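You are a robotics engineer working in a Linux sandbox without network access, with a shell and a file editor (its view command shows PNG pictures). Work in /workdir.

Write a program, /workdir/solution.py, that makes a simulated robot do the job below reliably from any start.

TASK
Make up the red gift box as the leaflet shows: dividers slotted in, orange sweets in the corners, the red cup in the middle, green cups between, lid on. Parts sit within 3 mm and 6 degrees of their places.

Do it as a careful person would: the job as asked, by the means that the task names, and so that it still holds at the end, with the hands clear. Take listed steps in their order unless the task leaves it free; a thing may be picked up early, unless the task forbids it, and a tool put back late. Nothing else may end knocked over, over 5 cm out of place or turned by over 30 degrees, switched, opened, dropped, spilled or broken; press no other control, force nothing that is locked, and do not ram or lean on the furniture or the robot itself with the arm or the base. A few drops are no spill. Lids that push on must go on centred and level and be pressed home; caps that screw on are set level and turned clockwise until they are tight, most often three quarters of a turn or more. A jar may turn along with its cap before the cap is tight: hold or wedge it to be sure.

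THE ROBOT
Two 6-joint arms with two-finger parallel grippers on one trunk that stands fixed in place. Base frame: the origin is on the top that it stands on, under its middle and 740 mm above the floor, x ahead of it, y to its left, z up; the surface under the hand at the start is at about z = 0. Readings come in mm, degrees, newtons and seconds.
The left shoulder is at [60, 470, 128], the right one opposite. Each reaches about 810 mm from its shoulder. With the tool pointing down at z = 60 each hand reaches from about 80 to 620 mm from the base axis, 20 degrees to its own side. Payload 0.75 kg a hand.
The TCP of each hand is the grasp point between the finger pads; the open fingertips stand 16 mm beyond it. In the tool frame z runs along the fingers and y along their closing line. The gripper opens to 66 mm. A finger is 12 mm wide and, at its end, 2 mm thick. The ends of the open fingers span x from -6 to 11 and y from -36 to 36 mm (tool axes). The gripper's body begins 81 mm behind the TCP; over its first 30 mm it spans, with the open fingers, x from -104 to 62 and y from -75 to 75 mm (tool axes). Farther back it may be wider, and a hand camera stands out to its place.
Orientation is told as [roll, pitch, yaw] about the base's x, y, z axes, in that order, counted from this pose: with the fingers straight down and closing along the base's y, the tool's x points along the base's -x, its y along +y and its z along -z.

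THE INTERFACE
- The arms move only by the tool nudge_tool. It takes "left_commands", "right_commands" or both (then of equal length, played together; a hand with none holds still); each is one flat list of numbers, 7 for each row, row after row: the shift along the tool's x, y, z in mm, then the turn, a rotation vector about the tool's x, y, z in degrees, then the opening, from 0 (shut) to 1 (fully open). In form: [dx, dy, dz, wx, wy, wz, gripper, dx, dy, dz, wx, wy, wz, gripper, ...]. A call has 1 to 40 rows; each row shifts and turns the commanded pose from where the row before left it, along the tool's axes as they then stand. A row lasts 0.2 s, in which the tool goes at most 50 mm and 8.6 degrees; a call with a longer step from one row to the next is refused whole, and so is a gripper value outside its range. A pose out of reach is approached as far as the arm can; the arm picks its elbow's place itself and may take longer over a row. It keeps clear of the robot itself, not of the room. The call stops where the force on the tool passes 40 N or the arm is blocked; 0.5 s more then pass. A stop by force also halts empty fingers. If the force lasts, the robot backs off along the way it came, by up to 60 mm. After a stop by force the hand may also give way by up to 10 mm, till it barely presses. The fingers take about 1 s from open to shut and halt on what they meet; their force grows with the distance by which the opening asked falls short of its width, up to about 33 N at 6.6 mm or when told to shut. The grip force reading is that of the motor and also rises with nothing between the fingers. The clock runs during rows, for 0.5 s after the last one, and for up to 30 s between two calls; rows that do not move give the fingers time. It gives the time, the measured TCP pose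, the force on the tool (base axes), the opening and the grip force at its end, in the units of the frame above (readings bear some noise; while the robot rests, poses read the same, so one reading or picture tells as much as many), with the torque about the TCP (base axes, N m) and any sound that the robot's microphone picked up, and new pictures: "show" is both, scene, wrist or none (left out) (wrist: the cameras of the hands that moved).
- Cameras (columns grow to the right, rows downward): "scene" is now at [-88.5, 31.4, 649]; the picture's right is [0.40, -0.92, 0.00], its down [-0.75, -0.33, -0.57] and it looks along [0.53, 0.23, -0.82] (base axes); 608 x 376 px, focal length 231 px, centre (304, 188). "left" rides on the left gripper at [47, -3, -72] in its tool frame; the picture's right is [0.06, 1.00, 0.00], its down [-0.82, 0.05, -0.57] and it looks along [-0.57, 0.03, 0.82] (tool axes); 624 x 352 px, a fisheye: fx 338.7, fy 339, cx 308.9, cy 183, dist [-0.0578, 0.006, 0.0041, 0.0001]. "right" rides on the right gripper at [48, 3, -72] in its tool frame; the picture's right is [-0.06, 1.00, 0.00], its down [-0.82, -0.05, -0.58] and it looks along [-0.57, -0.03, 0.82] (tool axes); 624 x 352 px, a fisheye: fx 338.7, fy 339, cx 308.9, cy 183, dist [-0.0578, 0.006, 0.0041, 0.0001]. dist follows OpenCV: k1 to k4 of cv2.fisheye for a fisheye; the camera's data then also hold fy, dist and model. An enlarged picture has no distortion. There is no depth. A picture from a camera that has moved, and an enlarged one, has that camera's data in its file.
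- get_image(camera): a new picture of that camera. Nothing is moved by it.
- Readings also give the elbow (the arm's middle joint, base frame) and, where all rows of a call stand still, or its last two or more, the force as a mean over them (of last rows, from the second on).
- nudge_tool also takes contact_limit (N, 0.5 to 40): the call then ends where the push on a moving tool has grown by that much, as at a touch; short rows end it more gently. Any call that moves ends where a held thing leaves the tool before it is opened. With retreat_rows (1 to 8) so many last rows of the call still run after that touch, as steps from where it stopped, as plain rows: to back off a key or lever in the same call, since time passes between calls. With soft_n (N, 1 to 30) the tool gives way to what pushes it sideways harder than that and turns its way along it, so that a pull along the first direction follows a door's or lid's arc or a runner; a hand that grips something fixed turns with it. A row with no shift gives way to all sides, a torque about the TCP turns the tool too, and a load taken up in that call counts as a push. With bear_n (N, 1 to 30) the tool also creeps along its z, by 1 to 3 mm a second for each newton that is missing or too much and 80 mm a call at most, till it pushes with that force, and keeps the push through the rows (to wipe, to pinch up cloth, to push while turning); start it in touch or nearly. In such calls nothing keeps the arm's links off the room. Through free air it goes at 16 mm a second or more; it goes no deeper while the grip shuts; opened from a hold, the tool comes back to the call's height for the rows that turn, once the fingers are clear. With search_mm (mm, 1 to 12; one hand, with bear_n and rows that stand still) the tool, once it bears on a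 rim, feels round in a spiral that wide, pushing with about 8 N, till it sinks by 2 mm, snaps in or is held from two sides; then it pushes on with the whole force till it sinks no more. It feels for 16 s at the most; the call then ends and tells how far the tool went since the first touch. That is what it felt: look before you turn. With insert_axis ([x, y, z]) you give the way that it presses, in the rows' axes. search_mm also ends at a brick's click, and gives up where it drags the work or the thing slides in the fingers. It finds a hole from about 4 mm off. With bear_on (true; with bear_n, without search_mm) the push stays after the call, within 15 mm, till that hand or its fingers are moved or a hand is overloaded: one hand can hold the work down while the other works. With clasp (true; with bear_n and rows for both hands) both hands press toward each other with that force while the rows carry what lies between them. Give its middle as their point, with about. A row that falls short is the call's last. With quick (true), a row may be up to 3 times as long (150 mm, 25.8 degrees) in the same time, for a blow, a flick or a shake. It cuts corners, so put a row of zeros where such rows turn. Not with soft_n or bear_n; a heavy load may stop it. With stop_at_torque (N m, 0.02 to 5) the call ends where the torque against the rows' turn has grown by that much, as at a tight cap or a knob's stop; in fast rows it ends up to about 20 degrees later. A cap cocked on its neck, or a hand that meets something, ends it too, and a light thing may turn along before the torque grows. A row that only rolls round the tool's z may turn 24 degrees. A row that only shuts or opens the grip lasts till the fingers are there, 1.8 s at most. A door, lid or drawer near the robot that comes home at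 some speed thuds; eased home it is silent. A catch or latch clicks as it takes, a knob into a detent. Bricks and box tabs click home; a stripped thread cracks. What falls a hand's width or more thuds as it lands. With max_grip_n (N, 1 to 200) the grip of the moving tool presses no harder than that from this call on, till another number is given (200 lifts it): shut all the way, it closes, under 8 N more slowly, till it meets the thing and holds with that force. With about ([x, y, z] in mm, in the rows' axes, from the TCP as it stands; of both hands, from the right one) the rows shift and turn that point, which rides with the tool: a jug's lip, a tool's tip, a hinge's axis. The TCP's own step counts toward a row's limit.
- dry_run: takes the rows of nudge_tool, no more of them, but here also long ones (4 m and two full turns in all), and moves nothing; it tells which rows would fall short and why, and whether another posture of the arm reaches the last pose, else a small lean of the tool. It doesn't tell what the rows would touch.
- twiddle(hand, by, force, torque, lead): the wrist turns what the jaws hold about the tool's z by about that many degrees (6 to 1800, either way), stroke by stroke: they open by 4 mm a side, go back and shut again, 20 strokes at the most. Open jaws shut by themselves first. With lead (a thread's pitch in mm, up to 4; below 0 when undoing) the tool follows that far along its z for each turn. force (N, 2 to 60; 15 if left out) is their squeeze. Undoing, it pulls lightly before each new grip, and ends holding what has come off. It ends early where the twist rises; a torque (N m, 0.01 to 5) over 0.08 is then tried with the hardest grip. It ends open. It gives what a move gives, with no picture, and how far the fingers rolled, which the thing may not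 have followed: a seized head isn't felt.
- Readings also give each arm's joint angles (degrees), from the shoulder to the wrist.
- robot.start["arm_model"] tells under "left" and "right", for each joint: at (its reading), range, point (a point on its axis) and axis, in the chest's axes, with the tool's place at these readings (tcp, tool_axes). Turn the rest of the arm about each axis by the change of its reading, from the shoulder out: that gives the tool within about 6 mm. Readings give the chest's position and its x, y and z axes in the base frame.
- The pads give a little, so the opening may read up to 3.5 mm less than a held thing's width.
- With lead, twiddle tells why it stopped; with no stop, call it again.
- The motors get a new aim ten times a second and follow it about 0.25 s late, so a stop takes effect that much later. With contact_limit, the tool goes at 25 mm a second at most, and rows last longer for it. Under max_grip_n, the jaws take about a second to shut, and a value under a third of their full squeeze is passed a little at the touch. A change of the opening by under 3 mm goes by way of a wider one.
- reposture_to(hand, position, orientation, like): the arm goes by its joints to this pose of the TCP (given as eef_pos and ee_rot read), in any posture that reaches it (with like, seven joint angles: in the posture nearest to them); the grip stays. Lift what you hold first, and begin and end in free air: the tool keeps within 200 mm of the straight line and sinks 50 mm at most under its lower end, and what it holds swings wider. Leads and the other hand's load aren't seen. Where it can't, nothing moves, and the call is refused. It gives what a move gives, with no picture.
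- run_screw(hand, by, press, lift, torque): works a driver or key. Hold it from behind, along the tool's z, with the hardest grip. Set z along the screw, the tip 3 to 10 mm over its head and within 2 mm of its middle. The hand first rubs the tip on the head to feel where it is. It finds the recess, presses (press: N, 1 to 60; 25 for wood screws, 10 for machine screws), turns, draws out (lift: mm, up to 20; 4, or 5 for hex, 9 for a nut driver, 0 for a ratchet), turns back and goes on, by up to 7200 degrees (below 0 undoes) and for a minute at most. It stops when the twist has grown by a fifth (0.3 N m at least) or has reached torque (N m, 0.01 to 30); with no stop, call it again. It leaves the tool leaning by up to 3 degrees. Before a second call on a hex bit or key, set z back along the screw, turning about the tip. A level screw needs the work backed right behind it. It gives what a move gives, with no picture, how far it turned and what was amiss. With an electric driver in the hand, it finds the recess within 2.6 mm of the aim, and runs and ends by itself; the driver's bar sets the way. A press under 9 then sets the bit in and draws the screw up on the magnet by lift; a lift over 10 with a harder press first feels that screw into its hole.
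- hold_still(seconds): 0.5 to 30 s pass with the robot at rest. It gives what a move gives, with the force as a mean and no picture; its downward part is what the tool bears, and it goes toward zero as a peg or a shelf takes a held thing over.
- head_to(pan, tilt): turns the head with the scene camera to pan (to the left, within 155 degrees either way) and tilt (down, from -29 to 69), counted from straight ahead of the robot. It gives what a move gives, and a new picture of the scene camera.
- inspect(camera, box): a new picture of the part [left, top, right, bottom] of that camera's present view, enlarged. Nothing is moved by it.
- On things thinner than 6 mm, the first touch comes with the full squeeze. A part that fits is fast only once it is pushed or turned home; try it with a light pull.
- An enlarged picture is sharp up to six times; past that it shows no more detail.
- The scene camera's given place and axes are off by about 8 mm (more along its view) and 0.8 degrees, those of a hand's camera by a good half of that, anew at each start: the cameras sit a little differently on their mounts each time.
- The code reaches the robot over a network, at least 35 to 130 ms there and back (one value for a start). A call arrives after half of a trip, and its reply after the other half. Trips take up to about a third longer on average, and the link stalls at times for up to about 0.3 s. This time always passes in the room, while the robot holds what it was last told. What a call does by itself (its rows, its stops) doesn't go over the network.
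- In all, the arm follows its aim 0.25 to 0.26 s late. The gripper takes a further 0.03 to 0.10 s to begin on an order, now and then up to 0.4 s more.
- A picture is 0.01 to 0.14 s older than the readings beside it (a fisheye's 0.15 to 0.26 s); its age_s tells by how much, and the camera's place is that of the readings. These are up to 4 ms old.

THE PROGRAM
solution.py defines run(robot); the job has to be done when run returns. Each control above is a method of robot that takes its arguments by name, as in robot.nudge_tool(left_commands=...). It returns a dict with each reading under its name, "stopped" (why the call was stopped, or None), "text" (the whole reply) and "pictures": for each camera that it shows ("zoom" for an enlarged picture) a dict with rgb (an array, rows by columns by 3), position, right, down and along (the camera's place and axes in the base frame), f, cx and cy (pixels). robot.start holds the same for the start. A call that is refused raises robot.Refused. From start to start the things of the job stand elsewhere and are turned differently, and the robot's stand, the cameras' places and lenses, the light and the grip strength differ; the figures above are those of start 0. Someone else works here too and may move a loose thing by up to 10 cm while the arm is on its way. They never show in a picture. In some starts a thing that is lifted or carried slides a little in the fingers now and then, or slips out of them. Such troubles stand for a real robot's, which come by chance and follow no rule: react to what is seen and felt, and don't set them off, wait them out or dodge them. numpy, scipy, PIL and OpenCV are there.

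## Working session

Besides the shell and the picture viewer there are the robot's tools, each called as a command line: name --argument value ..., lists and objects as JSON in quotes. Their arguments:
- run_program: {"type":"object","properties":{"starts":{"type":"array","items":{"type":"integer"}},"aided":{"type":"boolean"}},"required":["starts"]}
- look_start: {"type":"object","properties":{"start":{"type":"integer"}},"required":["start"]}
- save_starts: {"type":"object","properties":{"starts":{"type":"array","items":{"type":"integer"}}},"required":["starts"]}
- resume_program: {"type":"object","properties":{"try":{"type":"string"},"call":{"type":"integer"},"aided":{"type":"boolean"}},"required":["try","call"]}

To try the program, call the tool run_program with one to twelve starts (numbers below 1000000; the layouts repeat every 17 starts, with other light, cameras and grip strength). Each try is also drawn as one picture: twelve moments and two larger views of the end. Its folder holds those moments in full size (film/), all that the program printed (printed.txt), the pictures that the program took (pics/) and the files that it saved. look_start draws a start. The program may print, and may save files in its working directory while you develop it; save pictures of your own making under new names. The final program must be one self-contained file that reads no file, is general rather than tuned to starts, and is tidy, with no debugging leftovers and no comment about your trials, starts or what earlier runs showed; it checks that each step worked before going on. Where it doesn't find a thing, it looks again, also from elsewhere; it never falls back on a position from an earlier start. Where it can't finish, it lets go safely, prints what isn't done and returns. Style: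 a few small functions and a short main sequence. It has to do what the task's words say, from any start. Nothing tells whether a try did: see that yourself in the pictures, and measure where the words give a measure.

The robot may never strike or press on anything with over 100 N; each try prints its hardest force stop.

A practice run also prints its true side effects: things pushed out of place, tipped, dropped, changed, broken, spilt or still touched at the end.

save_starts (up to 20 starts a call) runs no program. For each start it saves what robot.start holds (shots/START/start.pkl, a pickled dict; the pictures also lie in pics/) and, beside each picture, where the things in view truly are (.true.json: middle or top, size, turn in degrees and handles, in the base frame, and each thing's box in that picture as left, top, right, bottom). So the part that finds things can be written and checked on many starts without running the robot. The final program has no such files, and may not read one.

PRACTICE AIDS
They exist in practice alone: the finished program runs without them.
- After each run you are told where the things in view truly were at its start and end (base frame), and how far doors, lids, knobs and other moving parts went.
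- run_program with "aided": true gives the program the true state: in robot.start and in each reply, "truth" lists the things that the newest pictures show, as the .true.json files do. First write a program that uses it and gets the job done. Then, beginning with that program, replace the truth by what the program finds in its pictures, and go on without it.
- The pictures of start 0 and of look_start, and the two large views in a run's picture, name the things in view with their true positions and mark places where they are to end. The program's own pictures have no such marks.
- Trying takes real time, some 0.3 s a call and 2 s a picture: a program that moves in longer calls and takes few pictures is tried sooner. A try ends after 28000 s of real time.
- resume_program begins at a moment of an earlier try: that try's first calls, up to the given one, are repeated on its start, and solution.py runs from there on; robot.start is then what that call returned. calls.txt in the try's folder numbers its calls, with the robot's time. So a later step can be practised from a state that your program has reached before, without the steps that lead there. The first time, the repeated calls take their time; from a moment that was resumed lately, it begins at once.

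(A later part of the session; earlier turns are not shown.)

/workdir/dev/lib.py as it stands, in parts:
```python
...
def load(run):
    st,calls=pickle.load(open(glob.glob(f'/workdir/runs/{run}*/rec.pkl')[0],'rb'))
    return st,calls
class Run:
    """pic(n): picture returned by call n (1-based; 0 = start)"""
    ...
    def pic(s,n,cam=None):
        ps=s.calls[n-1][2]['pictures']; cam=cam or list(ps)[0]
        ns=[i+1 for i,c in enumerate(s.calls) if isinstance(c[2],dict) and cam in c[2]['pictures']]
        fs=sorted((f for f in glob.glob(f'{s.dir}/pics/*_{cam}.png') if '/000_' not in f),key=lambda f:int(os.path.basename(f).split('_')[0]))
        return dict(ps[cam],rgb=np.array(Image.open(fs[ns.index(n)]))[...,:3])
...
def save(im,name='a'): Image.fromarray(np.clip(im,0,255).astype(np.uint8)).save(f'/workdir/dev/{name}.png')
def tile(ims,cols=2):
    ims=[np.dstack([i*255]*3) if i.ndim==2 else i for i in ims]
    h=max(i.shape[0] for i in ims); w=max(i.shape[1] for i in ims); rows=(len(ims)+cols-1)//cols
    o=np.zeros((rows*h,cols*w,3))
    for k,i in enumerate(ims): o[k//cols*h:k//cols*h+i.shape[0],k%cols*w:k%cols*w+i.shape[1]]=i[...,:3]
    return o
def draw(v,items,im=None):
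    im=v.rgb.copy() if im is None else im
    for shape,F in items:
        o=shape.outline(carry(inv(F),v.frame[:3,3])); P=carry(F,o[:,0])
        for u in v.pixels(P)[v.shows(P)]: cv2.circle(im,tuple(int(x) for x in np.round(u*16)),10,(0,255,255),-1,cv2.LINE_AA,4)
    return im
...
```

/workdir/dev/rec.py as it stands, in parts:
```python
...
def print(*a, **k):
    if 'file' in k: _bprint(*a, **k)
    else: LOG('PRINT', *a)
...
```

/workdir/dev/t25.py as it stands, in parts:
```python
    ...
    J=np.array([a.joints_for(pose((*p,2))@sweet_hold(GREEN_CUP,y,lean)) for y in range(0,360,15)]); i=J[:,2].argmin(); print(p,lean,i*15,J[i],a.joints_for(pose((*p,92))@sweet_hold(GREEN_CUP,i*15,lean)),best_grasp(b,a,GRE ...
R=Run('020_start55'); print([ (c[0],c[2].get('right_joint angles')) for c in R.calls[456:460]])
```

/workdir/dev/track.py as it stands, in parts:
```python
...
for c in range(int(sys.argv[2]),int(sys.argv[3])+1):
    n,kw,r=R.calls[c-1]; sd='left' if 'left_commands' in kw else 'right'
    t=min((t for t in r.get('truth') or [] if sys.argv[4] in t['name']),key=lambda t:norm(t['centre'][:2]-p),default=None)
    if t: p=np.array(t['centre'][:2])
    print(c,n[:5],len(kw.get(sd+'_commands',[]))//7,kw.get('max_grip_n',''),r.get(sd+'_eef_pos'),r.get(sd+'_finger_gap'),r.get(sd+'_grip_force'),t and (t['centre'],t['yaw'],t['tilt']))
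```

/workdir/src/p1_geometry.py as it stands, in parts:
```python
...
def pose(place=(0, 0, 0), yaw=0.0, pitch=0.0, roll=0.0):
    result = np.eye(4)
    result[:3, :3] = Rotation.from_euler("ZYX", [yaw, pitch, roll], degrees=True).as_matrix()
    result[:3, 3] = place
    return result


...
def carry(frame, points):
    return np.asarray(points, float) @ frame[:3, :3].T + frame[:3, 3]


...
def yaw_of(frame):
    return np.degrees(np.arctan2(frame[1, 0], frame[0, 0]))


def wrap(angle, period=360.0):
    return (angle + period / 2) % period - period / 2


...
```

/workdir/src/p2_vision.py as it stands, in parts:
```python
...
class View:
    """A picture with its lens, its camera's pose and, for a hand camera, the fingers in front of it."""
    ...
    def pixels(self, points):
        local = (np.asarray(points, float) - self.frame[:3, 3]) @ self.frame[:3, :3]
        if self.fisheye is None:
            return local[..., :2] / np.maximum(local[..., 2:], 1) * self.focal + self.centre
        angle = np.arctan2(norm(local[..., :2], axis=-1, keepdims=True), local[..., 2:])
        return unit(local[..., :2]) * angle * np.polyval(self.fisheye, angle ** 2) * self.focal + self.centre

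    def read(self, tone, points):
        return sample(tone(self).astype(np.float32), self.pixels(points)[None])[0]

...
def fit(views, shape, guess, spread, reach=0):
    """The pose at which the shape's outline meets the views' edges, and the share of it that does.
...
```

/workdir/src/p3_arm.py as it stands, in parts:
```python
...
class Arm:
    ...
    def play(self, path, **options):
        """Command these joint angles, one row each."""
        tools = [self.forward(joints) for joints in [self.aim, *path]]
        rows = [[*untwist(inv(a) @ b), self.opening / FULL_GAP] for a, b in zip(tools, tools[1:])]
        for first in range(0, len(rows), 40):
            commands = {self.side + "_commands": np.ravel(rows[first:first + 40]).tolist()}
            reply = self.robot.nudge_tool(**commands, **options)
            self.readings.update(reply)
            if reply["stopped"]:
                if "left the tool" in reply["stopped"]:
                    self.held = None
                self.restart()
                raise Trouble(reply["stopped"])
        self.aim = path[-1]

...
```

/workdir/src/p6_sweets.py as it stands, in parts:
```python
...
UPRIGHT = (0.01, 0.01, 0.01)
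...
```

```bash
cd /workdir && cat > dev/t28.py <<'E'
exec(open('/workdir/dev/lib.py').read())
D=[]
for run in sorted(sum((glob.glob('/workdir/runs/%s*'%a) for a in sys.argv[1:]),[])):
    fs=pickle.load(open(run+'/fits.pkl','rb'))
    for k in range(1,len(fs)):
        if fs[k][0] in('LADDU','GREEN_CUP') and fs[k][5][0][3] and fs[k][5][0][3][1]<50:
            hand,gap=fs[k][5][0][3]; c=(0,0,20)
            D.append((fs[k][0]=='LADDU',gap,*carry(inv(hand)@fs[k][1],c),*carry(inv(hand)@fs[k][4],c),int(run[-2:])))
D=np.array(D); G=D[D[:,0]==0]; print('cups',G.mean(0),G.std(0)); L=D[D[:,0]==1]
for r in L[np.argsort(L[:,1])][::1]: print('%d g%.1f exp %.1f,%.1f seen %.1f,%.1f,%.1f'%(r[8],r[1],r[2],r[4],*r[5:8]),end=' | ')
E
python3 dev/t28.py 019 020
```

```text
cups [ 0.  40.4  0.5  0.  -1.   0.5 -0.1 -1.2 49.9] [ 0.   0.3  0.7  0.1  1.1  1.2  0.2  1.3 14.7]
55 g35.1 exp -0.7,1.8 seen -7.1,-0.1,-1.8 | 65 g35.2 exp 0.5,-0.1 seen 1.1,0.3,-3.5 | 52 g35.3 exp 0.9,-0.2 seen 1.6,-0.2,-1.4 | 19 g35.4 exp -0.1,0.3 seen -0.1,-0.3,-0.7 | 54 g35.4 exp -0.2,0.4 seen 0.6,0.1,-2.0 | 58 g35.4 exp -3.6,1.3 seen -5.0,-0.1,-1.9 | 59 g35.4 exp -0.1,1.7 seen 0.4,-0.4,-0.1 | 19 g35.4 exp 0.7,-0.4 seen 1.6,-0.3,-0.7 | 55 g35.5 exp -0.2,-0.6 seen -0.1,-0.3,-1.5 | 54 g35.5 exp -0.9,1.0 seen -0.3,-0.2,-1.3 | 55 g35.5 exp -0.5,1.8 seen -5.1,0.5,-1.9 | 61 g35.5 exp -0.2,0.9 seen 0.7,0.1,-0.2 | 55 g35.5 exp 0.2,-0.7 seen 0.1,-0.1,-0.3 | 57 g35.6 exp -1.2,1.0 seen -0.8,-0.0,-2.1 | 57 g35.6 exp 0.2,-0.0 seen 1.3,-0.1,-2.6 | 55 g35.6 exp -0.2,1.8 seen 1.1,0.0,0.5 | 59 g35.6 exp -0.8,2.8 seen -0.1,-0.4,0.2 | 54 g35.7 exp -0.5,2.1 seen 0.7,0.0,-0.2 | 59 g35.7 exp -1.1,0.4 seen -0.8,-0.6,-0.5 | 58 g35.7 exp -0.8,2.0 seen -1.6,0.2,0.1 | 58 g35.8 exp -0.6,0.5 seen -0.9,0.0,-0.3 | 65 g35.8 exp 0.1,1.2 seen 1.1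,-0.1,-1.1 | 57 g35.8 exp -0.5,1.5 seen 0.6,0.1,-1.1 | 61 g35.8 exp -0.0,2.7 seen 1.0,-0.0,-0.6 | 29 g35.8 exp 0.0,1.0 seen 0.5,-0.5,-0.3 | 55 g35.8 exp 0.6,1.4 seen -1.4,0.2,-0.7 | 19 g35.8 exp -1.1,0.8 seen -1.6,0.1,-1.7 | 26 g35.8 exp -0.9,0.5 seen -0.4,0.2,-0.8 | 51 g35.9 exp -0.3,1.5 seen 0.1,0.5,0.2 | 26 g35.9 exp -0.6,1.4 seen 0.6,-0.2,-0.9 | 30 g35.9 exp 0.5,1.4 seen 0.9,0.1,0.4 | 54 g35.9 exp -1.1,2.1 seen -5.3,0.1,-2.4 | 58 g35.9 exp 0.7,-1.4 seen 1.0,-0.0,-1.7 | 61 g35.9 exp -0.9,1.2 seen -0.0,0.1,-0.4 | 62 g35.9 exp -3.8,0.2 seen -5.9,-0.2,-1.9 | 59 g35.9 exp -0.6,0.0 seen -4.0,-0.1,-1.6 | 65 g36.0 exp -1.0,1.6 seen -0.7,-0.4,-1.1 | 61 g36.0 exp -1.1,1.9 seen -0.3,-0.1,0.3 | 29 g36.0 exp -0.2,2.0 seen 0.5,-0.2,-0.3 | 58 g36.0 exp -0.8,1.8 seen 0.3,-0.2,-1.2 | 55 g36.0 exp 1.4,-1.5 seen 1.8,-0.2,-1.3 | 30 g36.1 exp -0.1,1.3 seen 1.2,0.1,-0.5 | 57 g36.1 exp -0.6,2.1 seen -0.9,-0.2,-0.7 | 26 g36.1 exp 0.2,2.0 seen 0.5,0.1,-1.0 | 62 g36.1 exp -0.3,-0.2 seen -4.8,-0.4,-2.4 | 62 g36.2 exp 0.6,-0.1 seen -0.6,-0.4,-1.0 | 26 g37.9 exp 0.0,1.2 seen -0.5,-0.5,1.5 | 52 g38.0 exp 0.3,2.5 seen 1.8,-1.2,0.4 | 29 g38.4 exp 0.3,2.2 seen -1.7,-0.6,1.6 | 58 g38.5 exp -4.5,4.4 seen -3.3,-0.5,1.7 | 30 g38.8 exp -1.2,4.0 seen -1.1,0.9,2.0 | 65 g39.4 exp -0.4,2.0 seen -1.6,0.1,3.7 | 52 g39.5 exp -0.2,2.9 seen -1.5,0.3,3.4 | 52 g39.7 exp -0.5,3.2 seen 1.3,-0.7,1.9 | 52 g39.8 exp 0.1,2.3 seen -2.0,-0.0,2.4 | 55 g39.8 exp -2.4,1.8 seen -4.1,0.1,2.8 | 30 g39.9 exp -0.9,2.6 seen -1.3,-0.3,2.6 | 19 g39.9 exp -1.2,3.5 seen -2.7,0.0,3.2 | 65 g40.0 exp -1.7,4.3 seen -1.5,-0.6,4.2 | 19 g40.1 exp -1.0,5.0 seen -2.2,-0.0,2.3 | 62 g40.1 exp -1.2,2.5 seen -3.1,-0.4,3.2 | 62 g40.4 exp -0.5,1.9 seen -0.5,0.2,0.0 | 29 g40.9 exp -0.5,3.5 seen -2.5,-0.0,4.9 | 
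```

```bash
cd /workdir && cat > dev/t29.py <<'E'
exec(open('/workdir/dev/lib.py').read())
import collections; D=collections.defaultdict(list); np.set_printoptions(precision=2)
for run in sorted(sum((glob.glob('/workdir/runs/%s*'%a) for a in sys.argv[1:]),[])):
    R=Run(os.path.basename(run))
    for (n0,k0,r0),(n,kw,r) in zip(R.calls,R.calls[1:]):
        if 'max_grip_n' in kw and n0=='nudge_tool':
            sd='left' if 'left_commands' in kw else 'right'
            if sd+'_commands' not in k0: continue
            rows=np.reshape(k0[sd+'_commands'],(-1,7)); hop=len(rows)==4 and abs(rows[1,:6]).max()<1e-6
            down=rows[:,2].sum()>1
            d=carry(pose(yaw=-r[sd+'_joint angles'][0]*(1 if sd=='right' else -1)),np.subtract(r[sd+'_eef_pos'],r0[sd+'_eef_pos']))
            D[('hop' if hop else 'down' if down else 'up','close' if kw[sd+'_commands'][6]==0 else 'release' if k0[sd+'_commands'][6]==0 else 'open',kw['max_grip_n'])].append([*d,r['time_s']-r0['time_s']])
for k,v in sorted(D.items()): print(k,len(v),np.mean(v,0),np.std(v,0))
E
python3 dev/t29.py 019 020
```

```text
('down', 'close', 10) 119 [-0.52 -0.01 -1.71  2.4 ] [0.55 0.66 0.74 0.5 ]
('down', 'close', 200) 25 [-0.15 -0.04 -0.78  1.55] [0.27 0.45 0.31 0.12]
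('down', 'release', 200) 77 [-0.07 -0.02 -1.18  1.53] [0.46 0.5  1.18 0.36]
('hop', 'close', 10) 66 [-0.69 -0.02 -1.92  2.29] [0.66 0.49 1.   0.29]
('hop', 'close', 200) 53 [-0.46  0.03 -1.    1.54] [0.35 0.38 0.45 0.13]
('hop', 'release', 200) 103 [-0.19 -0.02 -0.71  1.53] [0.49 0.52 0.98 0.46]
('up', 'open', 200) 263 [ 0.27 -0.04  1.7   1.67] [0.42 0.49 1.11 0.29]
('up', 'release', 200) 4 [0.01 0.07 0.02 1.88] [0.14 0.21 0.16 0.36]
```

```bash
cd /workdir && grep -v "ends\|settle" runs/020_start52/log.txt | awk -F'[][]' '($2>=278 && $2<=325)' | cut -c1-150; echo;  grep -v "ends\|settle" runs/020_start59/log.txt | awk -F'[][]' '($2>=484 && $2<=512)' | cut -c1-150; for a in "54 345 364" "55 350 369"; do set -- $a; echo; grep -v "ends\|settle" runs/020_start$1/log.txt | awk -F'[][]' -v a=$2 -v b=$3 '$2>=a && $2<=b' | cut -c1-150; done
```

```text
[278]   sweets g119,-258 o168,-31 g304,-306 o228,-239 o229,-176 r378,-306 o302,-159 g502,-387 g371,-231
[281]   fit#264 red cup 1.00 [-0.7 3.4 4.7 0.0 -0.0 0.0] at [377.9 -303.4 6.8] 
[285]     grip right 40.4
[288] PRINT red cup: stopped in row 10 (right hand): the held thing left the tool; the commanded pose is now the measured one
[299]   sweets g119,-258 o168,-31 g304,-306 o228,-239 o229,-176 r387,-146 o302,-159 g502,-387 g371,-231
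[302]   fit#276 red cup 0.92 [-2.3 3.0 10.3 0.0 -0.0 0.0] at [385.4 -143.1 12.3] 
[307]     grip right 40.2
[311]   fit#277 box 0.93 [1.4 1.9 3.3 -0.4 -0.8 -0.8] at [328.0 8.9 3.3] 
[311]   fit#278 red cup 0.92 [0.3 0.8 -0.2 -0.0 0.0 -0.0] at [327.5 5.1 59.1] 
[319]   fit#279 box 0.96 [0.1 0.2 0.4 -0.0 -0.1 -0.0] at [326.7 7.1 0.4] true 340 14 26 y-88 t0
[319]   fit#280 red cup 0.42 [5.7 -5.3 8.5 -0.0 0.0 0.0] at [332.5 1.8 14.5] true 345 9 22 y-41 t0

[484] PRINT orange sweet: stopped in row 12 (left hand): the held thing left the tool; the commanded pose is now the measured one
[495]   sweets o95,-4 o234,-193 o105,-271
[498]   fit#335 orange sweet 0.08 [-24.8 -1.0 1.0 0.0 -0.0 0.0] at [70.8 -5.5 2.9] true 107 54 19 y119 t0
[498] PRINT orange sweet: the orange sweet is no longer where it was
[507]   sweets o101,50 o234,-193 o139,93 o105,-271
[510]   fit#342 orange sweet 0.88 [2.0 -0.0 -2.7 0.0 0.0 -0.0] at [141.7 93.0 -0.9] true 145 98 19 y-100 t0

[350]   sweets o116,-210 g277,-288 o113,-27 g72,-313 o144,-112 o280,-205 g373,-252 g238,-506
[353]   fit#303 green cup 0.10 [4.5 -18.1 0.8 0.0 0.0 -0.0] at [281.7 -306.4 2.9] true 320 -318 20 y-33 t0
[353] PRINT green cup: the green cup is no longer where it was
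[362]   sweets o116,-210 g316,-323 o113,-27 g72,-313 o144,-112 o280,-205 g373,-252 g238,-506

[355]   sweets g366,-242 o123,23 o223,-107 g139,-270 o223,-180
[358]   fit#278 green cup 0.05 [5.8 14.8 0.9 -0.0 0.0 0.0] at [145.4 -255.3 2.8] true 148 -188 16 y47 t0
[358] PRINT green cup: the green cup is no longer where it was
[367]   sweets g366,-242 g129,-180 o223,-107 o123,23 o223,-180 o432,-342
```

```bash
cd /workdir && cat > dev/t30.py <<'E'
exec(open('/workdir/dev/lib.py').read())
N={'RED_CUP':('cup of fried coils',16),'GREEN_CUP':('cup of fried rings',16),'LADDU':('orange laddu',19)}; D=[]
for run in sorted(sum((glob.glob('/workdir/runs/%s*'%a) for a in sys.argv[1:]),[])):
    R=Run(os.path.basename(run)); fs=pickle.load(open(R.dir+'/fits.pkl','rb'))
    for k in range(1,len(fs)):
        if fs[k][0] in N and fs[k][5][0][3]:
            c,g,cam,(hand,gap)=fs[k][5][0]; incell=fs[k-1][0]=='BOX' and c==fs[k-1][5][0][0]; true=None
            T=R.calls[c-1][2]['truth']; tb=[t for t in T if t['name']=='red gift box']; ts=[t for t in T if t['name']==N[fs[k][0]][0]]
            if incell and tb and ts:
                box=fs[k-1][4]; M=box@inv(pose((*tb[0]['centre'][:2],0),yaw_of(box)+wrap(tb[0]['yaw']-yaw_of(box),90)))
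                true=min((carry(M,t['centre'])-(0,0,N[fs[k][0]][1]) for t in ts),key=lambda p:norm(p-fs[k][4][:3,3]))
            D.append(dict(run=run[-11:],k=k,kind=fs[k][0],mode='take' if not incell else 'held' if gap<50 else 'cell',view=(R.pic(c),g,cam,(hand,gap)),guess=fs[k][1],true=true,box=fs[k-1][4]))
pickle.dump(D,open('/workdir/dev/handfits.pkl','wb'))
E
cat > dev/t31.py <<'E'
exec(open('/workdir/dev/lib.py').read())
D=pickle.load(open('/workdir/dev/handfits.pkl','rb')); np.set_printoptions(precision=2); ims=[]
if len(sys.argv)>1: exec(open(sys.argv[1]).read())
for kind in('RED_CUP','GREEN_CUP','LADDU'):
  for mode in('take','held','cell'):
    o=[]
    for d in D:
        if d['kind']==kind and d['mode']==mode:
            v=View(*d['view']); f=fit([v],globals()[kind],d['guess'],*{'take':((10,10,4,*UPRIGHT),50),'held':((4,4,3,*UPRIGHT),25),'cell':((4,4,1,*UPRIGHT),25)}[mode])
            o.append((f.share,np.nan if d['true'] is None else norm((f.frame[:3,3]-d['true'])[:2]),v,f,d))
    o.sort(key=lambda x:x[0]); e=np.array([x[1] for x in o])
    print(kind,mode,len(o),'share',np.percentile([x[0] for x in o],[0,10,50]),'err',np.sort(e[e>=0])[-4:])
    if mode=='cell':
        for s,e,v,f,d in o[:4]+sorted(o,key=lambda x:-np.nan_to_num(x[1]))[:2]: ims.append(cv2.resize(cv2.getRectSubPix(draw(v,[(globals()[kind],f.frame)]),(150,150),tuple(map(float,v.pixels(carry(f.frame,(0,0,20)))))),None,fx=1.5,fy=1.5))
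save(tile(ims,6))
E
python3 dev/t30.py 018 019 020; python3 dev/t31.py
```

```text
RED_CUP take 22 share [0.07 1.   1.  ] err []
RED_CUP held 22 share [0.83 0.87 0.94] err [0.87 0.95 1.12 1.14]
RED_CUP cell 22 share [0.38 0.53 0.77] err [0.6  0.79 0.98 1.19]
GREEN_CUP take 91 share [0.05 0.95 1.  ] err []
GREEN_CUP held 82 share [0.64 0.72 0.84] err [1.3  1.49 1.59 1.83]
GREEN_CUP cell 82 share [0.45 0.57 0.72] err [1.52 1.56 1.63 1.64]
LADDU take 106 share [0.08 0.8  0.92] err []
LADDU held 76 share [0.53 0.67 0.81] err [1.76 2.   2.25 3.4 ]
LADDU cell 75 share [0.13 0.88 0.97] err [ 1.65  1.69  2.   11.27]
```

View /workdir/dev/a.png

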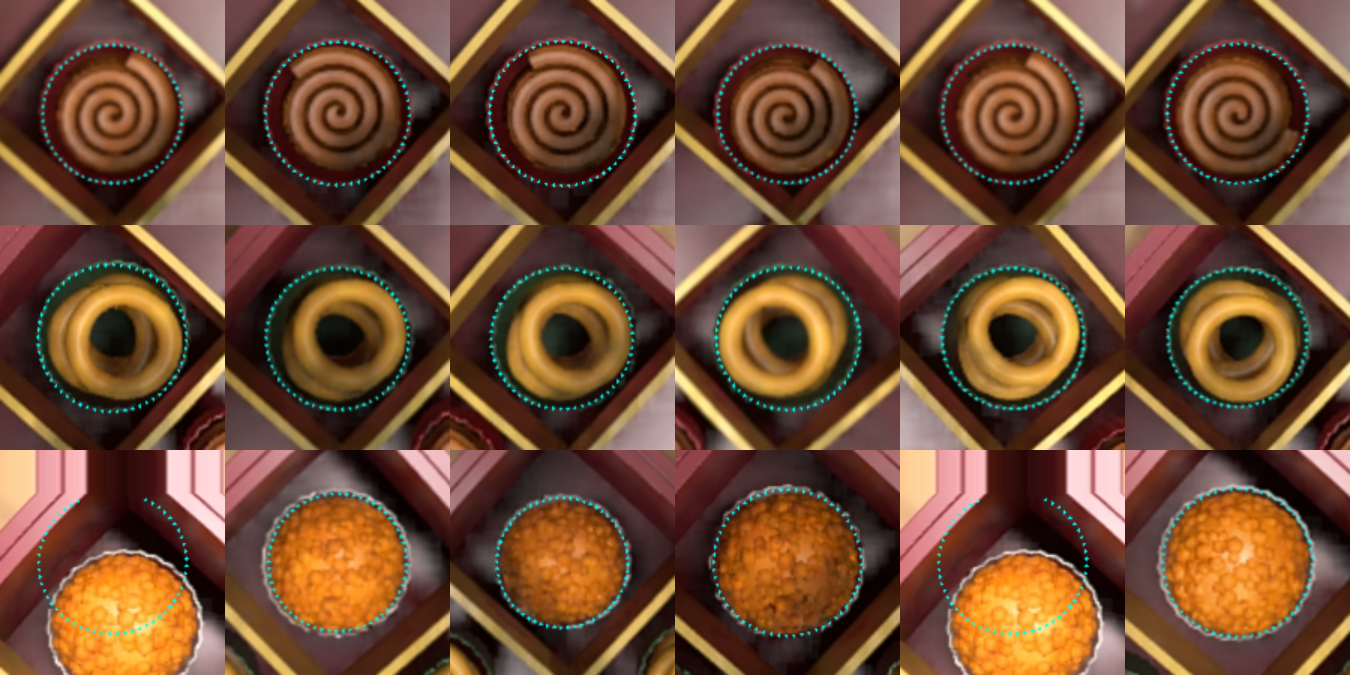

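```bash
cd /workdir && wc -l src/*.py && cat src/p1_geometry.py src/p2_vision.py
```

```text
   77 src/p1_geometry.py
  347 src/p2_vision.py
  209 src/p3_arm.py
   81 src/p4_bench.py
  109 src/p5_dividers.py
  172 src/p6_sweets.py
   64 src/p7_lid.py
   47 src/p8_main.py
 1106 total
"""Make up the festival gift box in the leaflet's order: dividers, red cup, green cups, orange sweets, lid.

Things are located by fitting their outlines to the edges in the pictures. The box's rim is the common
reference that ties the scene camera and both hands together. Lengths are in mm and angles in degrees;
a pose is a 4 x 4 matrix.
"""
from collections import namedtuple

import cv2
import numpy as np
from numpy.linalg import inv, norm
from scipy.optimize import least_squares
from scipy.spatial.transform import Rotation

BOX_HALF, LINING_HALF, RIM_Z, FLOOR_Z = 96.0, 87.15, 52.0, 6.0
GROOVE, GROOVE_MOUTH, CELL_PITCH = 29.5, 3.9, 59.0
DIVIDER_HALF = np.array([90.0, 1.5, 14.0])
RACK_Z = 22.0
LID_TOP_Z, LID_RIB, WINDOW_HALF = 11.0, 6.0, 70.0
CUP_RADIUS, CUP_FOOT_RADIUS, CUP_RIM_Z = 20.2, 17.0, 26.7
BALL_RADIUS, BALL_Z = 19.2, 20.0
FULL_GAP = 66.0
WOOD_COLOUR = np.array([1.0, 0.79, 0.55])


class Trouble(Exception):
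    """A step did not work out."""


# ---------------------------------------------------------------- geometry

def pose(place=(0, 0, 0), yaw=0.0, pitch=0.0, roll=0.0):
    result = np.eye(4)
    result[:3, :3] = Rotation.from_euler("ZYX", [yaw, pitch, roll], degrees=True).as_matrix()
    result[:3, 3] = place
    return result


def twist(six):
    """The pose made of a shift and a rotation vector."""
    result = np.eye(4)
    result[:3, :3] = cv2.Rodrigues(np.radians(six[3:]))[0]
    result[:3, 3] = six[:3]
    return result


def untwist(frame):
    return np.r_[frame[:3, 3], Rotation.from_matrix(frame[:3, :3]).as_rotvec(degrees=True)]


def carry(frame, points):
    return np.asarray(points, float) @ frame[:3, :3].T + frame[:3, 3]


def raised(frame, height):
    return pose((0, 0, height)) @ frame


def yaw_of(frame):
    return np.degrees(np.arctan2(frame[1, 0], frame[0, 0]))


def wrap(angle, period=360.0):
    return (angle + period / 2) % period - period / 2


def unit(vectors):
    return vectors / (norm(vectors, axis=-1, keepdims=True) + 1e-9)


def ramp(values, zero, one):
    return np.clip((values - zero) / (one - zero), 0, 1)


def grid(*axes):
    return np.stack(np.meshgrid(*axes, indexing="ij"), -1).astype(float)


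# ---------------------------------------------------------------- pictures

def sample(image, pixels):
    pixels = pixels.astype(np.float32)
    return cv2.remap(image, pixels[..., 0], pixels[..., 1], cv2.INTER_LINEAR, borderMode=cv2.BORDER_REPLICATE)


def white_balance(picture):
    """The colour gains that give the wooden worktop its usual shade in this camera."""
    rgb = picture["rgb"].astype(np.float32)
    wood = rgb[(abs(cv2.cvtColor(rgb / 255, cv2.COLOR_RGB2HSV) - (31, 0.45, 0.7)) < (14, 0.2, 0.25)).all(-1)]
    return WOOD_COLOUR / np.median(wood / wood[:, :1], 0) if len(wood) > 5000 else np.ones(3)


class View:
    """A picture with its lens, its camera's pose and, for a hand camera, the fingers in front of it."""

    def __init__(self, picture, gains=1.0, frame=None, fingers=None):
        self.rgb = (picture["rgb"] * gains).astype(np.float32)
        self.focal = np.array([picture["f"], picture.get("fy", picture["f"])])
        self.centre = np.array([picture["cx"], picture["cy"]]) - 0.5
        self.size = np.array(self.rgb.shape[1::-1])
        self.fisheye = [*picture["dist"][::-1], 1] if picture.get("model") == "fisheye" else None
        self.fingers = fingers
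        self.frame = frame
        if frame is None:
            self.frame = pose(picture["position"])
            axes = np.column_stack([picture[name] for name in ("right", "down", "along")])
            self.frame[:3, :3] = Rotation.from_matrix(axes).as_matrix()
        hue, self.sat, self.val = cv2.split(
            cv2.cvtColor(cv2.GaussianBlur(self.rgb / 255, (0, 0), 0.7), cv2.COLOR_RGB2HSV))
        self.hue = wrap(hue - 90) + 90

    def pixels(self, points):
        local = (np.asarray(points, float) - self.frame[:3, 3]) @ self.frame[:3, :3]
        if self.fisheye is None:
            return local[..., :2] / np.maximum(local[..., 2:], 1) * self.focal + self.centre
        angle = np.arctan2(norm(local[..., :2], axis=-1, keepdims=True), local[..., 2:])
        return unit(local[..., :2]) * angle * np.polyval(self.fisheye, angle ** 2) * self.focal + self.centre

    def read(self, tone, points):
        return sample(tone(self).astype(np.float32), self.pixels(points)[None])[0]

    def shows(self, points):
        """Which points lie inside the picture and not behind the camera's own fingers."""
        pixels = self.pixels(points)
        seen = ((pixels > 4) & (pixels < self.size - 5)).all(-1)
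        if self.fingers is not None:
            hand, gap = self.fingers
            eye = self.frame[:3, 3]
            sight = eye + unit(points - eye)[..., None, :] * np.arange(30, 120, 3.0)[:, None]
            x, y, z = np.moveaxis(carry(inv(hand), sight), -1, 0)
            beside = abs(y) - gap / 2
            seen &= ~((z > -1) & (abs(x) < 6 + 0.38 * z) & (beside > 0.1 * z - 1) & (beside < 4 + 0.5 * z)).any(-1)
        return seen


def red_top(view):
    return ramp(abs(view.hue + 8), 28, 16) * ramp(view.sat, 0.08, 0.18) * view.val * 2


def gold(view):
    return (ramp(view.hue + 30 * view.sat, 50, 56) * ramp(view.hue, 29, 34) * ramp(view.hue, 80, 68)
            * ramp(view.sat, 0.1, 0.2))


def gold_top(view):
    return gold(view) * ramp(view.hue, 30, 46) * view.val * 2


def shaded_gold(view):
    return gold_top(view) + ramp(view.hue, 10, 28) * ramp(view.hue, 80, 68) * ramp(view.sat, 0.1, 0.2) * view.val * 2


def black(view):
    return ramp(view.val, 0.5, 0.2) * ramp(view.sat * view.val, 0.2, 0.1)


def orange(view):
    return ramp(abs(view.hue - 24), 11, 8) * ramp(view.sat, 0.55, 0.68) * ramp(view.val, 0.3, 0.5)


def green(view):
    return ramp(abs(view.hue - 110), 60, 48) * ramp(view.sat, 0.12, 0.22) * ramp(view.val, 0.6, 0.45)


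def deep_red(view):
    return ramp(abs(view.hue), 16, 10) * ramp(view.sat, 0.35, 0.55) * ramp(view.val, 0.6, 0.45)


def pastry(view):
    return ramp(abs(view.hue - 36), 7, 5) * ramp(view.sat, 0.45, 0.55) * ramp(view.val, 0.4, 0.5)


def brown(view):
    return ramp(abs(view.hue - 21), 8, 6) * ramp(view.sat, 0.4, 0.5)


def fried(view):
    return ramp(abs(view.hue - 28), 19, 15) * ramp(view.sat, 0.35, 0.45) * ramp(view.val, 0.12, 0.2)


def rich(view):
    return np.maximum(ramp(view.sat, 0.5, 0.6), green(view))


def orange_rim(view):
    return ramp(abs(view.hue - 22), 20, 12) * ramp(view.sat, 0.25, 0.8) * ramp(view.val, 0.05, 0.25)


def green_rim(view):
    return 0.7 * green(view) + ramp(view.val, 0.8, 0.2)


def red_rim(view):
    return 0.7 * deep_red(view) + ramp(view.val, 0.8, 0.2)


# ---------------------------------------------------------------- outlines
# An outline is an array of samples in a thing's own frame: a point, the edge's direction and the way out.

def edge(start, end, outward, step=4.0):
    start, along = np.array(start, float), np.subtract(end, start)
    count = max(1, int(norm(along) / step))
    points = start + along * ((np.arange(count) + 0.5) / count)[:, None]
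    return np.stack(np.broadcast_arrays(points, unit(along), np.array(outward, float)), 1)


def four_sides(edges):
    return np.vstack([np.vstack(edges) @ pose(yaw=turn)[:3, :3].T for turn in (0, 90, 180, 270)])


def circle(middle, radius, axis=(0, 0, 1.0), count=60):
    first = unit(np.cross(axis, (1, 0.3, 0)))
    angles = np.linspace(0, 2 * np.pi, count, endpoint=False)[:, None]
    spokes = np.cos(angles) * first + np.sin(angles) * np.cross(axis, first)
    return np.stack([middle + radius * spokes, np.cross(axis, spokes), spokes], 1)


def box_outline(eye):
    edges = [edge((BOX_HALF, -92, RIM_Z), (BOX_HALF, 92, RIM_Z), (1, 0, 0))]
    edges += [edge((LINING_HALF, a, RIM_Z), (LINING_HALF, b, RIM_Z), (-1, 0, 0))
              for a, b in ((-83, -36), (-23, 23), (36, 83))]
    edges += [edge((88, groove + side * GROOVE_MOUTH, RIM_Z), (91, groove + side * GROOVE_MOUTH, RIM_Z),
                   (0, -side, 0), 1.0) for groove in (-GROOVE, GROOVE) for side in (-1, 1)]
    return four_sides(edges)


def lid_outline(eye):
    return four_sides([edge((BOX_HALF, -92, LID_TOP_Z), (BOX_HALF, 92, LID_TOP_Z), (1, 0, 0)),
                       edge((WINDOW_HALF, -66, LID_TOP_Z), (WINDOW_HALF, 66, LID_TOP_Z), (-1, 0, 0))])


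def crest_outline(eye):
    """A divider's narrow top face."""
    _, y, z = DIVIDER_HALF
    half = np.vstack([edge((-88, y, z), (88, y, z), (0, 1, 0)), edge((89, -1, z), (89, 1, z), (1, 0, 0), 0.4)])
    return np.vstack([half, half * (-1, -1, 1)])


def divider_outline(eye):
    """A divider's silhouette, less the stretch that the fingers cover."""
    x, y, z = DIVIDER_HALF
    half = np.vstack([edge((14, 0, z), (87, 0, z), (0, 0, 1)), edge((8, 0, -z), (87, 0, -z), (0, 0, -1)),
                      edge((x, 0, -11), (x, 0, 11), (1, 0, 0), 2)])
    outline = np.vstack([half, half * (-1, 1, 1)])
    outline[:, 0, 1] = -y * np.sign(eye[1] * ((eye - outline[:, 0]) * outline[:, 2]).sum(1))
    return outline


def cup_outline(eye):
    """The arcs of the rim and of the foot that stand against the background."""
    rim, foot = circle((0, 0, CUP_RIM_Z), CUP_RADIUS), circle((0, 0, 0), CUP_FOOT_RADIUS)
    wall = rim[:, 2] - (0, 0, (CUP_RADIUS - CUP_FOOT_RADIUS) / CUP_RIM_Z)
    facing = ((eye - rim[:, 0]) * wall).sum(1) > 0
    return np.vstack([rim[~facing], foot[facing]])


def ball_outline(eye):
    sight = eye - (0, 0, BALL_Z)
    share = (BALL_RADIUS / norm(sight)) ** 2
    return circle((0, 0, BALL_Z) + share * sight, BALL_RADIUS * np.sqrt(1 - share), unit(sight))


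def finger_outline(eye):
    finger = np.vstack([edge((4, 33.15, 0), (-4, 33.15, 0), (0, -1, 0), 1.3),
                        edge((6.3, 33.52, 3.6), (14.9, 35.92, 27), (0, -1, 0), 1.8),
                        edge((-5.7, 36.77, 3.6), (-10.5, 46.32, 27), (-1, 1, 0), 1.8)])
    return np.vstack([finger, finger * (1, -1, 1)])


# A footprint tells, for points of a thing's top view, where its colour has to be and where it must not.

def box_footprint(x, y):
    out = np.maximum(abs(x), abs(y))
    return abs(out - 90) < 4, abs(out - 102) < 4


def lid_footprint(x, y):
    out = np.maximum(abs(x), abs(y))
    return abs(out - 83) < 11, (abs(out - 102) < 4) | (abs(out - 60) < 8)


def divider_footprint(x, y):
    out = np.maximum((abs(x) - 88) / 4, abs(y))
    return out < 1.6, abs(out - 5) < 2


def sweet_footprint(x, y):
    return np.hypot(x, y) < 23, abs(np.hypot(x, y) - 38) < 4


Shape = namedtuple("Shape", "name tone outline colour footprint height yaws", defaults=[None] * 4)
FINGERS = Shape("fingers", black, finger_outline)
BOX = Shape("box", red_top, box_outline, red_top, box_footprint, RIM_Z, range(-45, 45, 3))
LID = Shape("lid", red_top, lid_outline, red_top, lid_footprint, LID_TOP_Z, range(-45, 45, 3))
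DIVIDER = Shape("divider", gold_top, crest_outline, gold_top, divider_footprint, 14, range(30, 150))
LIFTED_DIVIDER = Shape("divider", gold, divider_outline)
SLOTTED_DIVIDER = Shape("divider", shaded_gold, crest_outline)
ANY_SWEET = Shape("sweet", None, None, rich, sweet_footprint, 17, [0])
RED_CUP = Shape("red cup", red_rim, cup_outline)
GREEN_CUP = Shape("green cup", green_rim, cup_outline)
LADDU = Shape("orange sweet", orange_rim, ball_outline)


# ---------------------------------------------------------------- fitting outlines to pictures

def drawn(view, frame, outline):
    """The outline's pixels and their outward normals."""
    pixels, ahead, outside = (view.pixels(carry(frame, outline[:, 0] + 0.5 * step))
                              for step in (0, outline[:, 1], outline[:, 2]))
    normals = unit(ahead - pixels)[:, ::-1] * (-1, 1)
    return pixels, normals * np.sign((normals * (outside - pixels)).sum(1))[:, None]


def slid(tone, pixels, normals, reach):
    """The drawn outline, shifted, turned and scaled in the picture to where the tone steps most across it."""
    stride = 3.0 if reach > 30 else 1.5
    soft = cv2.GaussianBlur(tone, (0, 0), 0.6 * stride)
    steps = np.arange(-reach, reach + 1, stride)
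    shifts = grid(steps, steps).reshape(-1, 1, 2)
    middle, best, top = pixels.mean(0), pixels, 0.0
    for turn, scale in grid(np.arange(-2, 3), np.arange(-1, 2)).reshape(-1, 2) * min(reach, 50) / 50:
        moved = (pixels - middle) @ pose(yaw=2.5 * turn)[:2, :2] * (1 + 0.06 * scale) + middle + shifts
        contrast = sample(soft, moved - stride * normals) - sample(soft, moved + stride * normals)
        scores = contrast.clip(-0.5, 0.5).mean(1) * (1 - 0.1 * ((moved - pixels) ** 2).sum(2).mean(1) / reach ** 2)
        if scores.max() > top:
            best, top = moved[scores.argmax()], scores.max()
    return best


def edges_near(view, tone, pixels, normals, reach):
    """Where the tone falls off along each normal, to a fraction of a pixel, and whether it clearly does."""
    offsets = np.arange(-reach - 4, reach + 4.1, 0.5)
    lines = pixels[:, None] + normals[:, None] * offsets[:, None]
    fall = cv2.filter2D(sample(tone, lines), -1, np.r_[np.ones(4), 0, -np.ones(4)][None] / 4)
    at = (fall * np.exp(-0.5 * (offsets / reach) ** 2))[:, 8:-8].argmax(1) + 8
    rows = np.arange(len(pixels))
    colours = sample(view.rgb, lines)[rows[:, None], at[:, None] + np.arange(-5, 6)]
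    colours -= colours[:, -2:].mean(1, keepdims=True)
    inner = colours[:, :2].mean(1, keepdims=True)
    inside = ((colours * inner).sum(2) / ((inner ** 2).sum(2) + 1)).clip(0, 1)
    distance = offsets[at] + (inside[:, 1:-1].sum(1) - 4.5) / 2
    return pixels + normals * distance[:, None], fall[rows, at] > 0.2


Fit = namedtuple("Fit", "frame share")


def fit(views, shape, guess, spread, reach=0):
    """The pose at which the shape's outline meets the views' edges, and the share of it that does.

    spread tells how far the guess may be off along and about its own axes, reach how many pixels to search.
    """
    tones = [shape.tone(view).astype(np.float32) for view in views]
    spread, change, share = np.array(spread, float), np.zeros(6), 0.0
    for search in (7, 5, 3, 2):
        frame, matches, count = guess @ twist(change * spread), [], 0
        for view, tone in zip(views, tones):
            outline = shape.outline(carry(inv(frame), view.frame[:3, 3]))
            outline = outline[view.shows(carry(frame, outline[:, 0]))]
            if len(outline) > 8:
                pixels, normals = drawn(view, frame, outline)
                if reach and search == 7:
                    pixels = slid(tone, pixels, normals, reach)
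                found, clear = edges_near(view, tone, pixels, normals, search)
                matches.append((view, outline[clear, 0], found[clear], normals[clear]))
                count += len(outline)
        if not matches:
            return Fit(guess, 0.0)

        def misses(trial):
            moved = guess @ twist(trial * spread)
            return np.concatenate([((view.pixels(carry(moved, points)) - found) * normals).sum(1)
                                   for view, points, found, normals in matches])

        for width in np.array([reach + 8 if search == 7 else 1, 2, 1, 1, 1]) * search / 3:
            miss = misses(change)
            slopes = np.column_stack([(misses(change + 1e-3 * step) - miss) / 1e-3 for step in np.eye(6)])
            weighted = slopes.T * 0.4 / (1 + (miss / width) ** 2)
            change = change - np.linalg.solve(weighted @ slopes + np.eye(6), weighted @ miss + change)
        share = (abs(misses(change)) < 1.3).sum() / count
    return Fit(guess @ twist(change * spread), share)


def likely_places(views, shape, level, count):
    """The poses at this level where a top view of the worktop matches the shape's footprint best."""
    points = grid(np.arange(-60, 660, 2), np.arange(-520, 520, 2), [level + shape.height])[:, :, 0]
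    top = np.zeros(points.shape[:2], np.float32)
    for view in views:
        top = np.where(view.shows(points), sample(shape.colour(view).astype(np.float32), view.pixels(points)), top)
    patch = grid(np.arange(-150, 151, 2), np.arange(-150, 151, 2), [0])[:, :, 0]
    scores, yaws = np.zeros_like(top), np.zeros_like(top)
    for yaw in shape.yaws:
        on, off = shape.footprint(*np.moveaxis(carry(pose(yaw=-yaw), patch)[..., :2], -1, 0))
        match = cv2.filter2D(top, -1, on / on.sum() - off / off.sum())
        yaws[match > scores] = yaw
        scores = np.maximum(scores, match)
    for _ in range(count):
        at = np.unravel_index(scores.argmax(), scores.shape)
        if scores[at] > 0.08:
            frame = pose((*points[at][:2], level), yaws[at])
            scores[(abs(carry(inv(frame), points)[..., :2]) < (150 if shape is DIVIDER else 28, 28)).all(-1)] = 0
            yield frame


def kind_of_sweet(view, frame):
    """Which sweet stands there, going by its mix of colours."""
    disc = np.vstack([circle((0, 0, 17), radius, count=4 * radius)[:, 0] for radius in range(1, 24, 2)])

    def part(tone):
        return view.read(tone, carry(frame, disc)).mean()

    if part(green) > 0.02 and part(pastry) > 0.2:
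        return GREEN_CUP
    if part(orange) > 0.38 and part(pastry) < 0.3:
        return LADDU
    return RED_CUP if part(deep_red) > 0.08 and part(brown) > 0.3 else None


def notches_up(view, divider):
    """Whether the divider's top face is broken where the notches are."""
    along = np.arange(-50, 51.0)
    crest = view.read(gold_top, carry(divider, grid(along, [0], DIVIDER_HALF[2:]).reshape(-1, 3)))
    return max(crest[abs(along - notch) < 6].min() for notch in (-GROOVE, GROOVE)) < 0.55 * np.median(crest)
```

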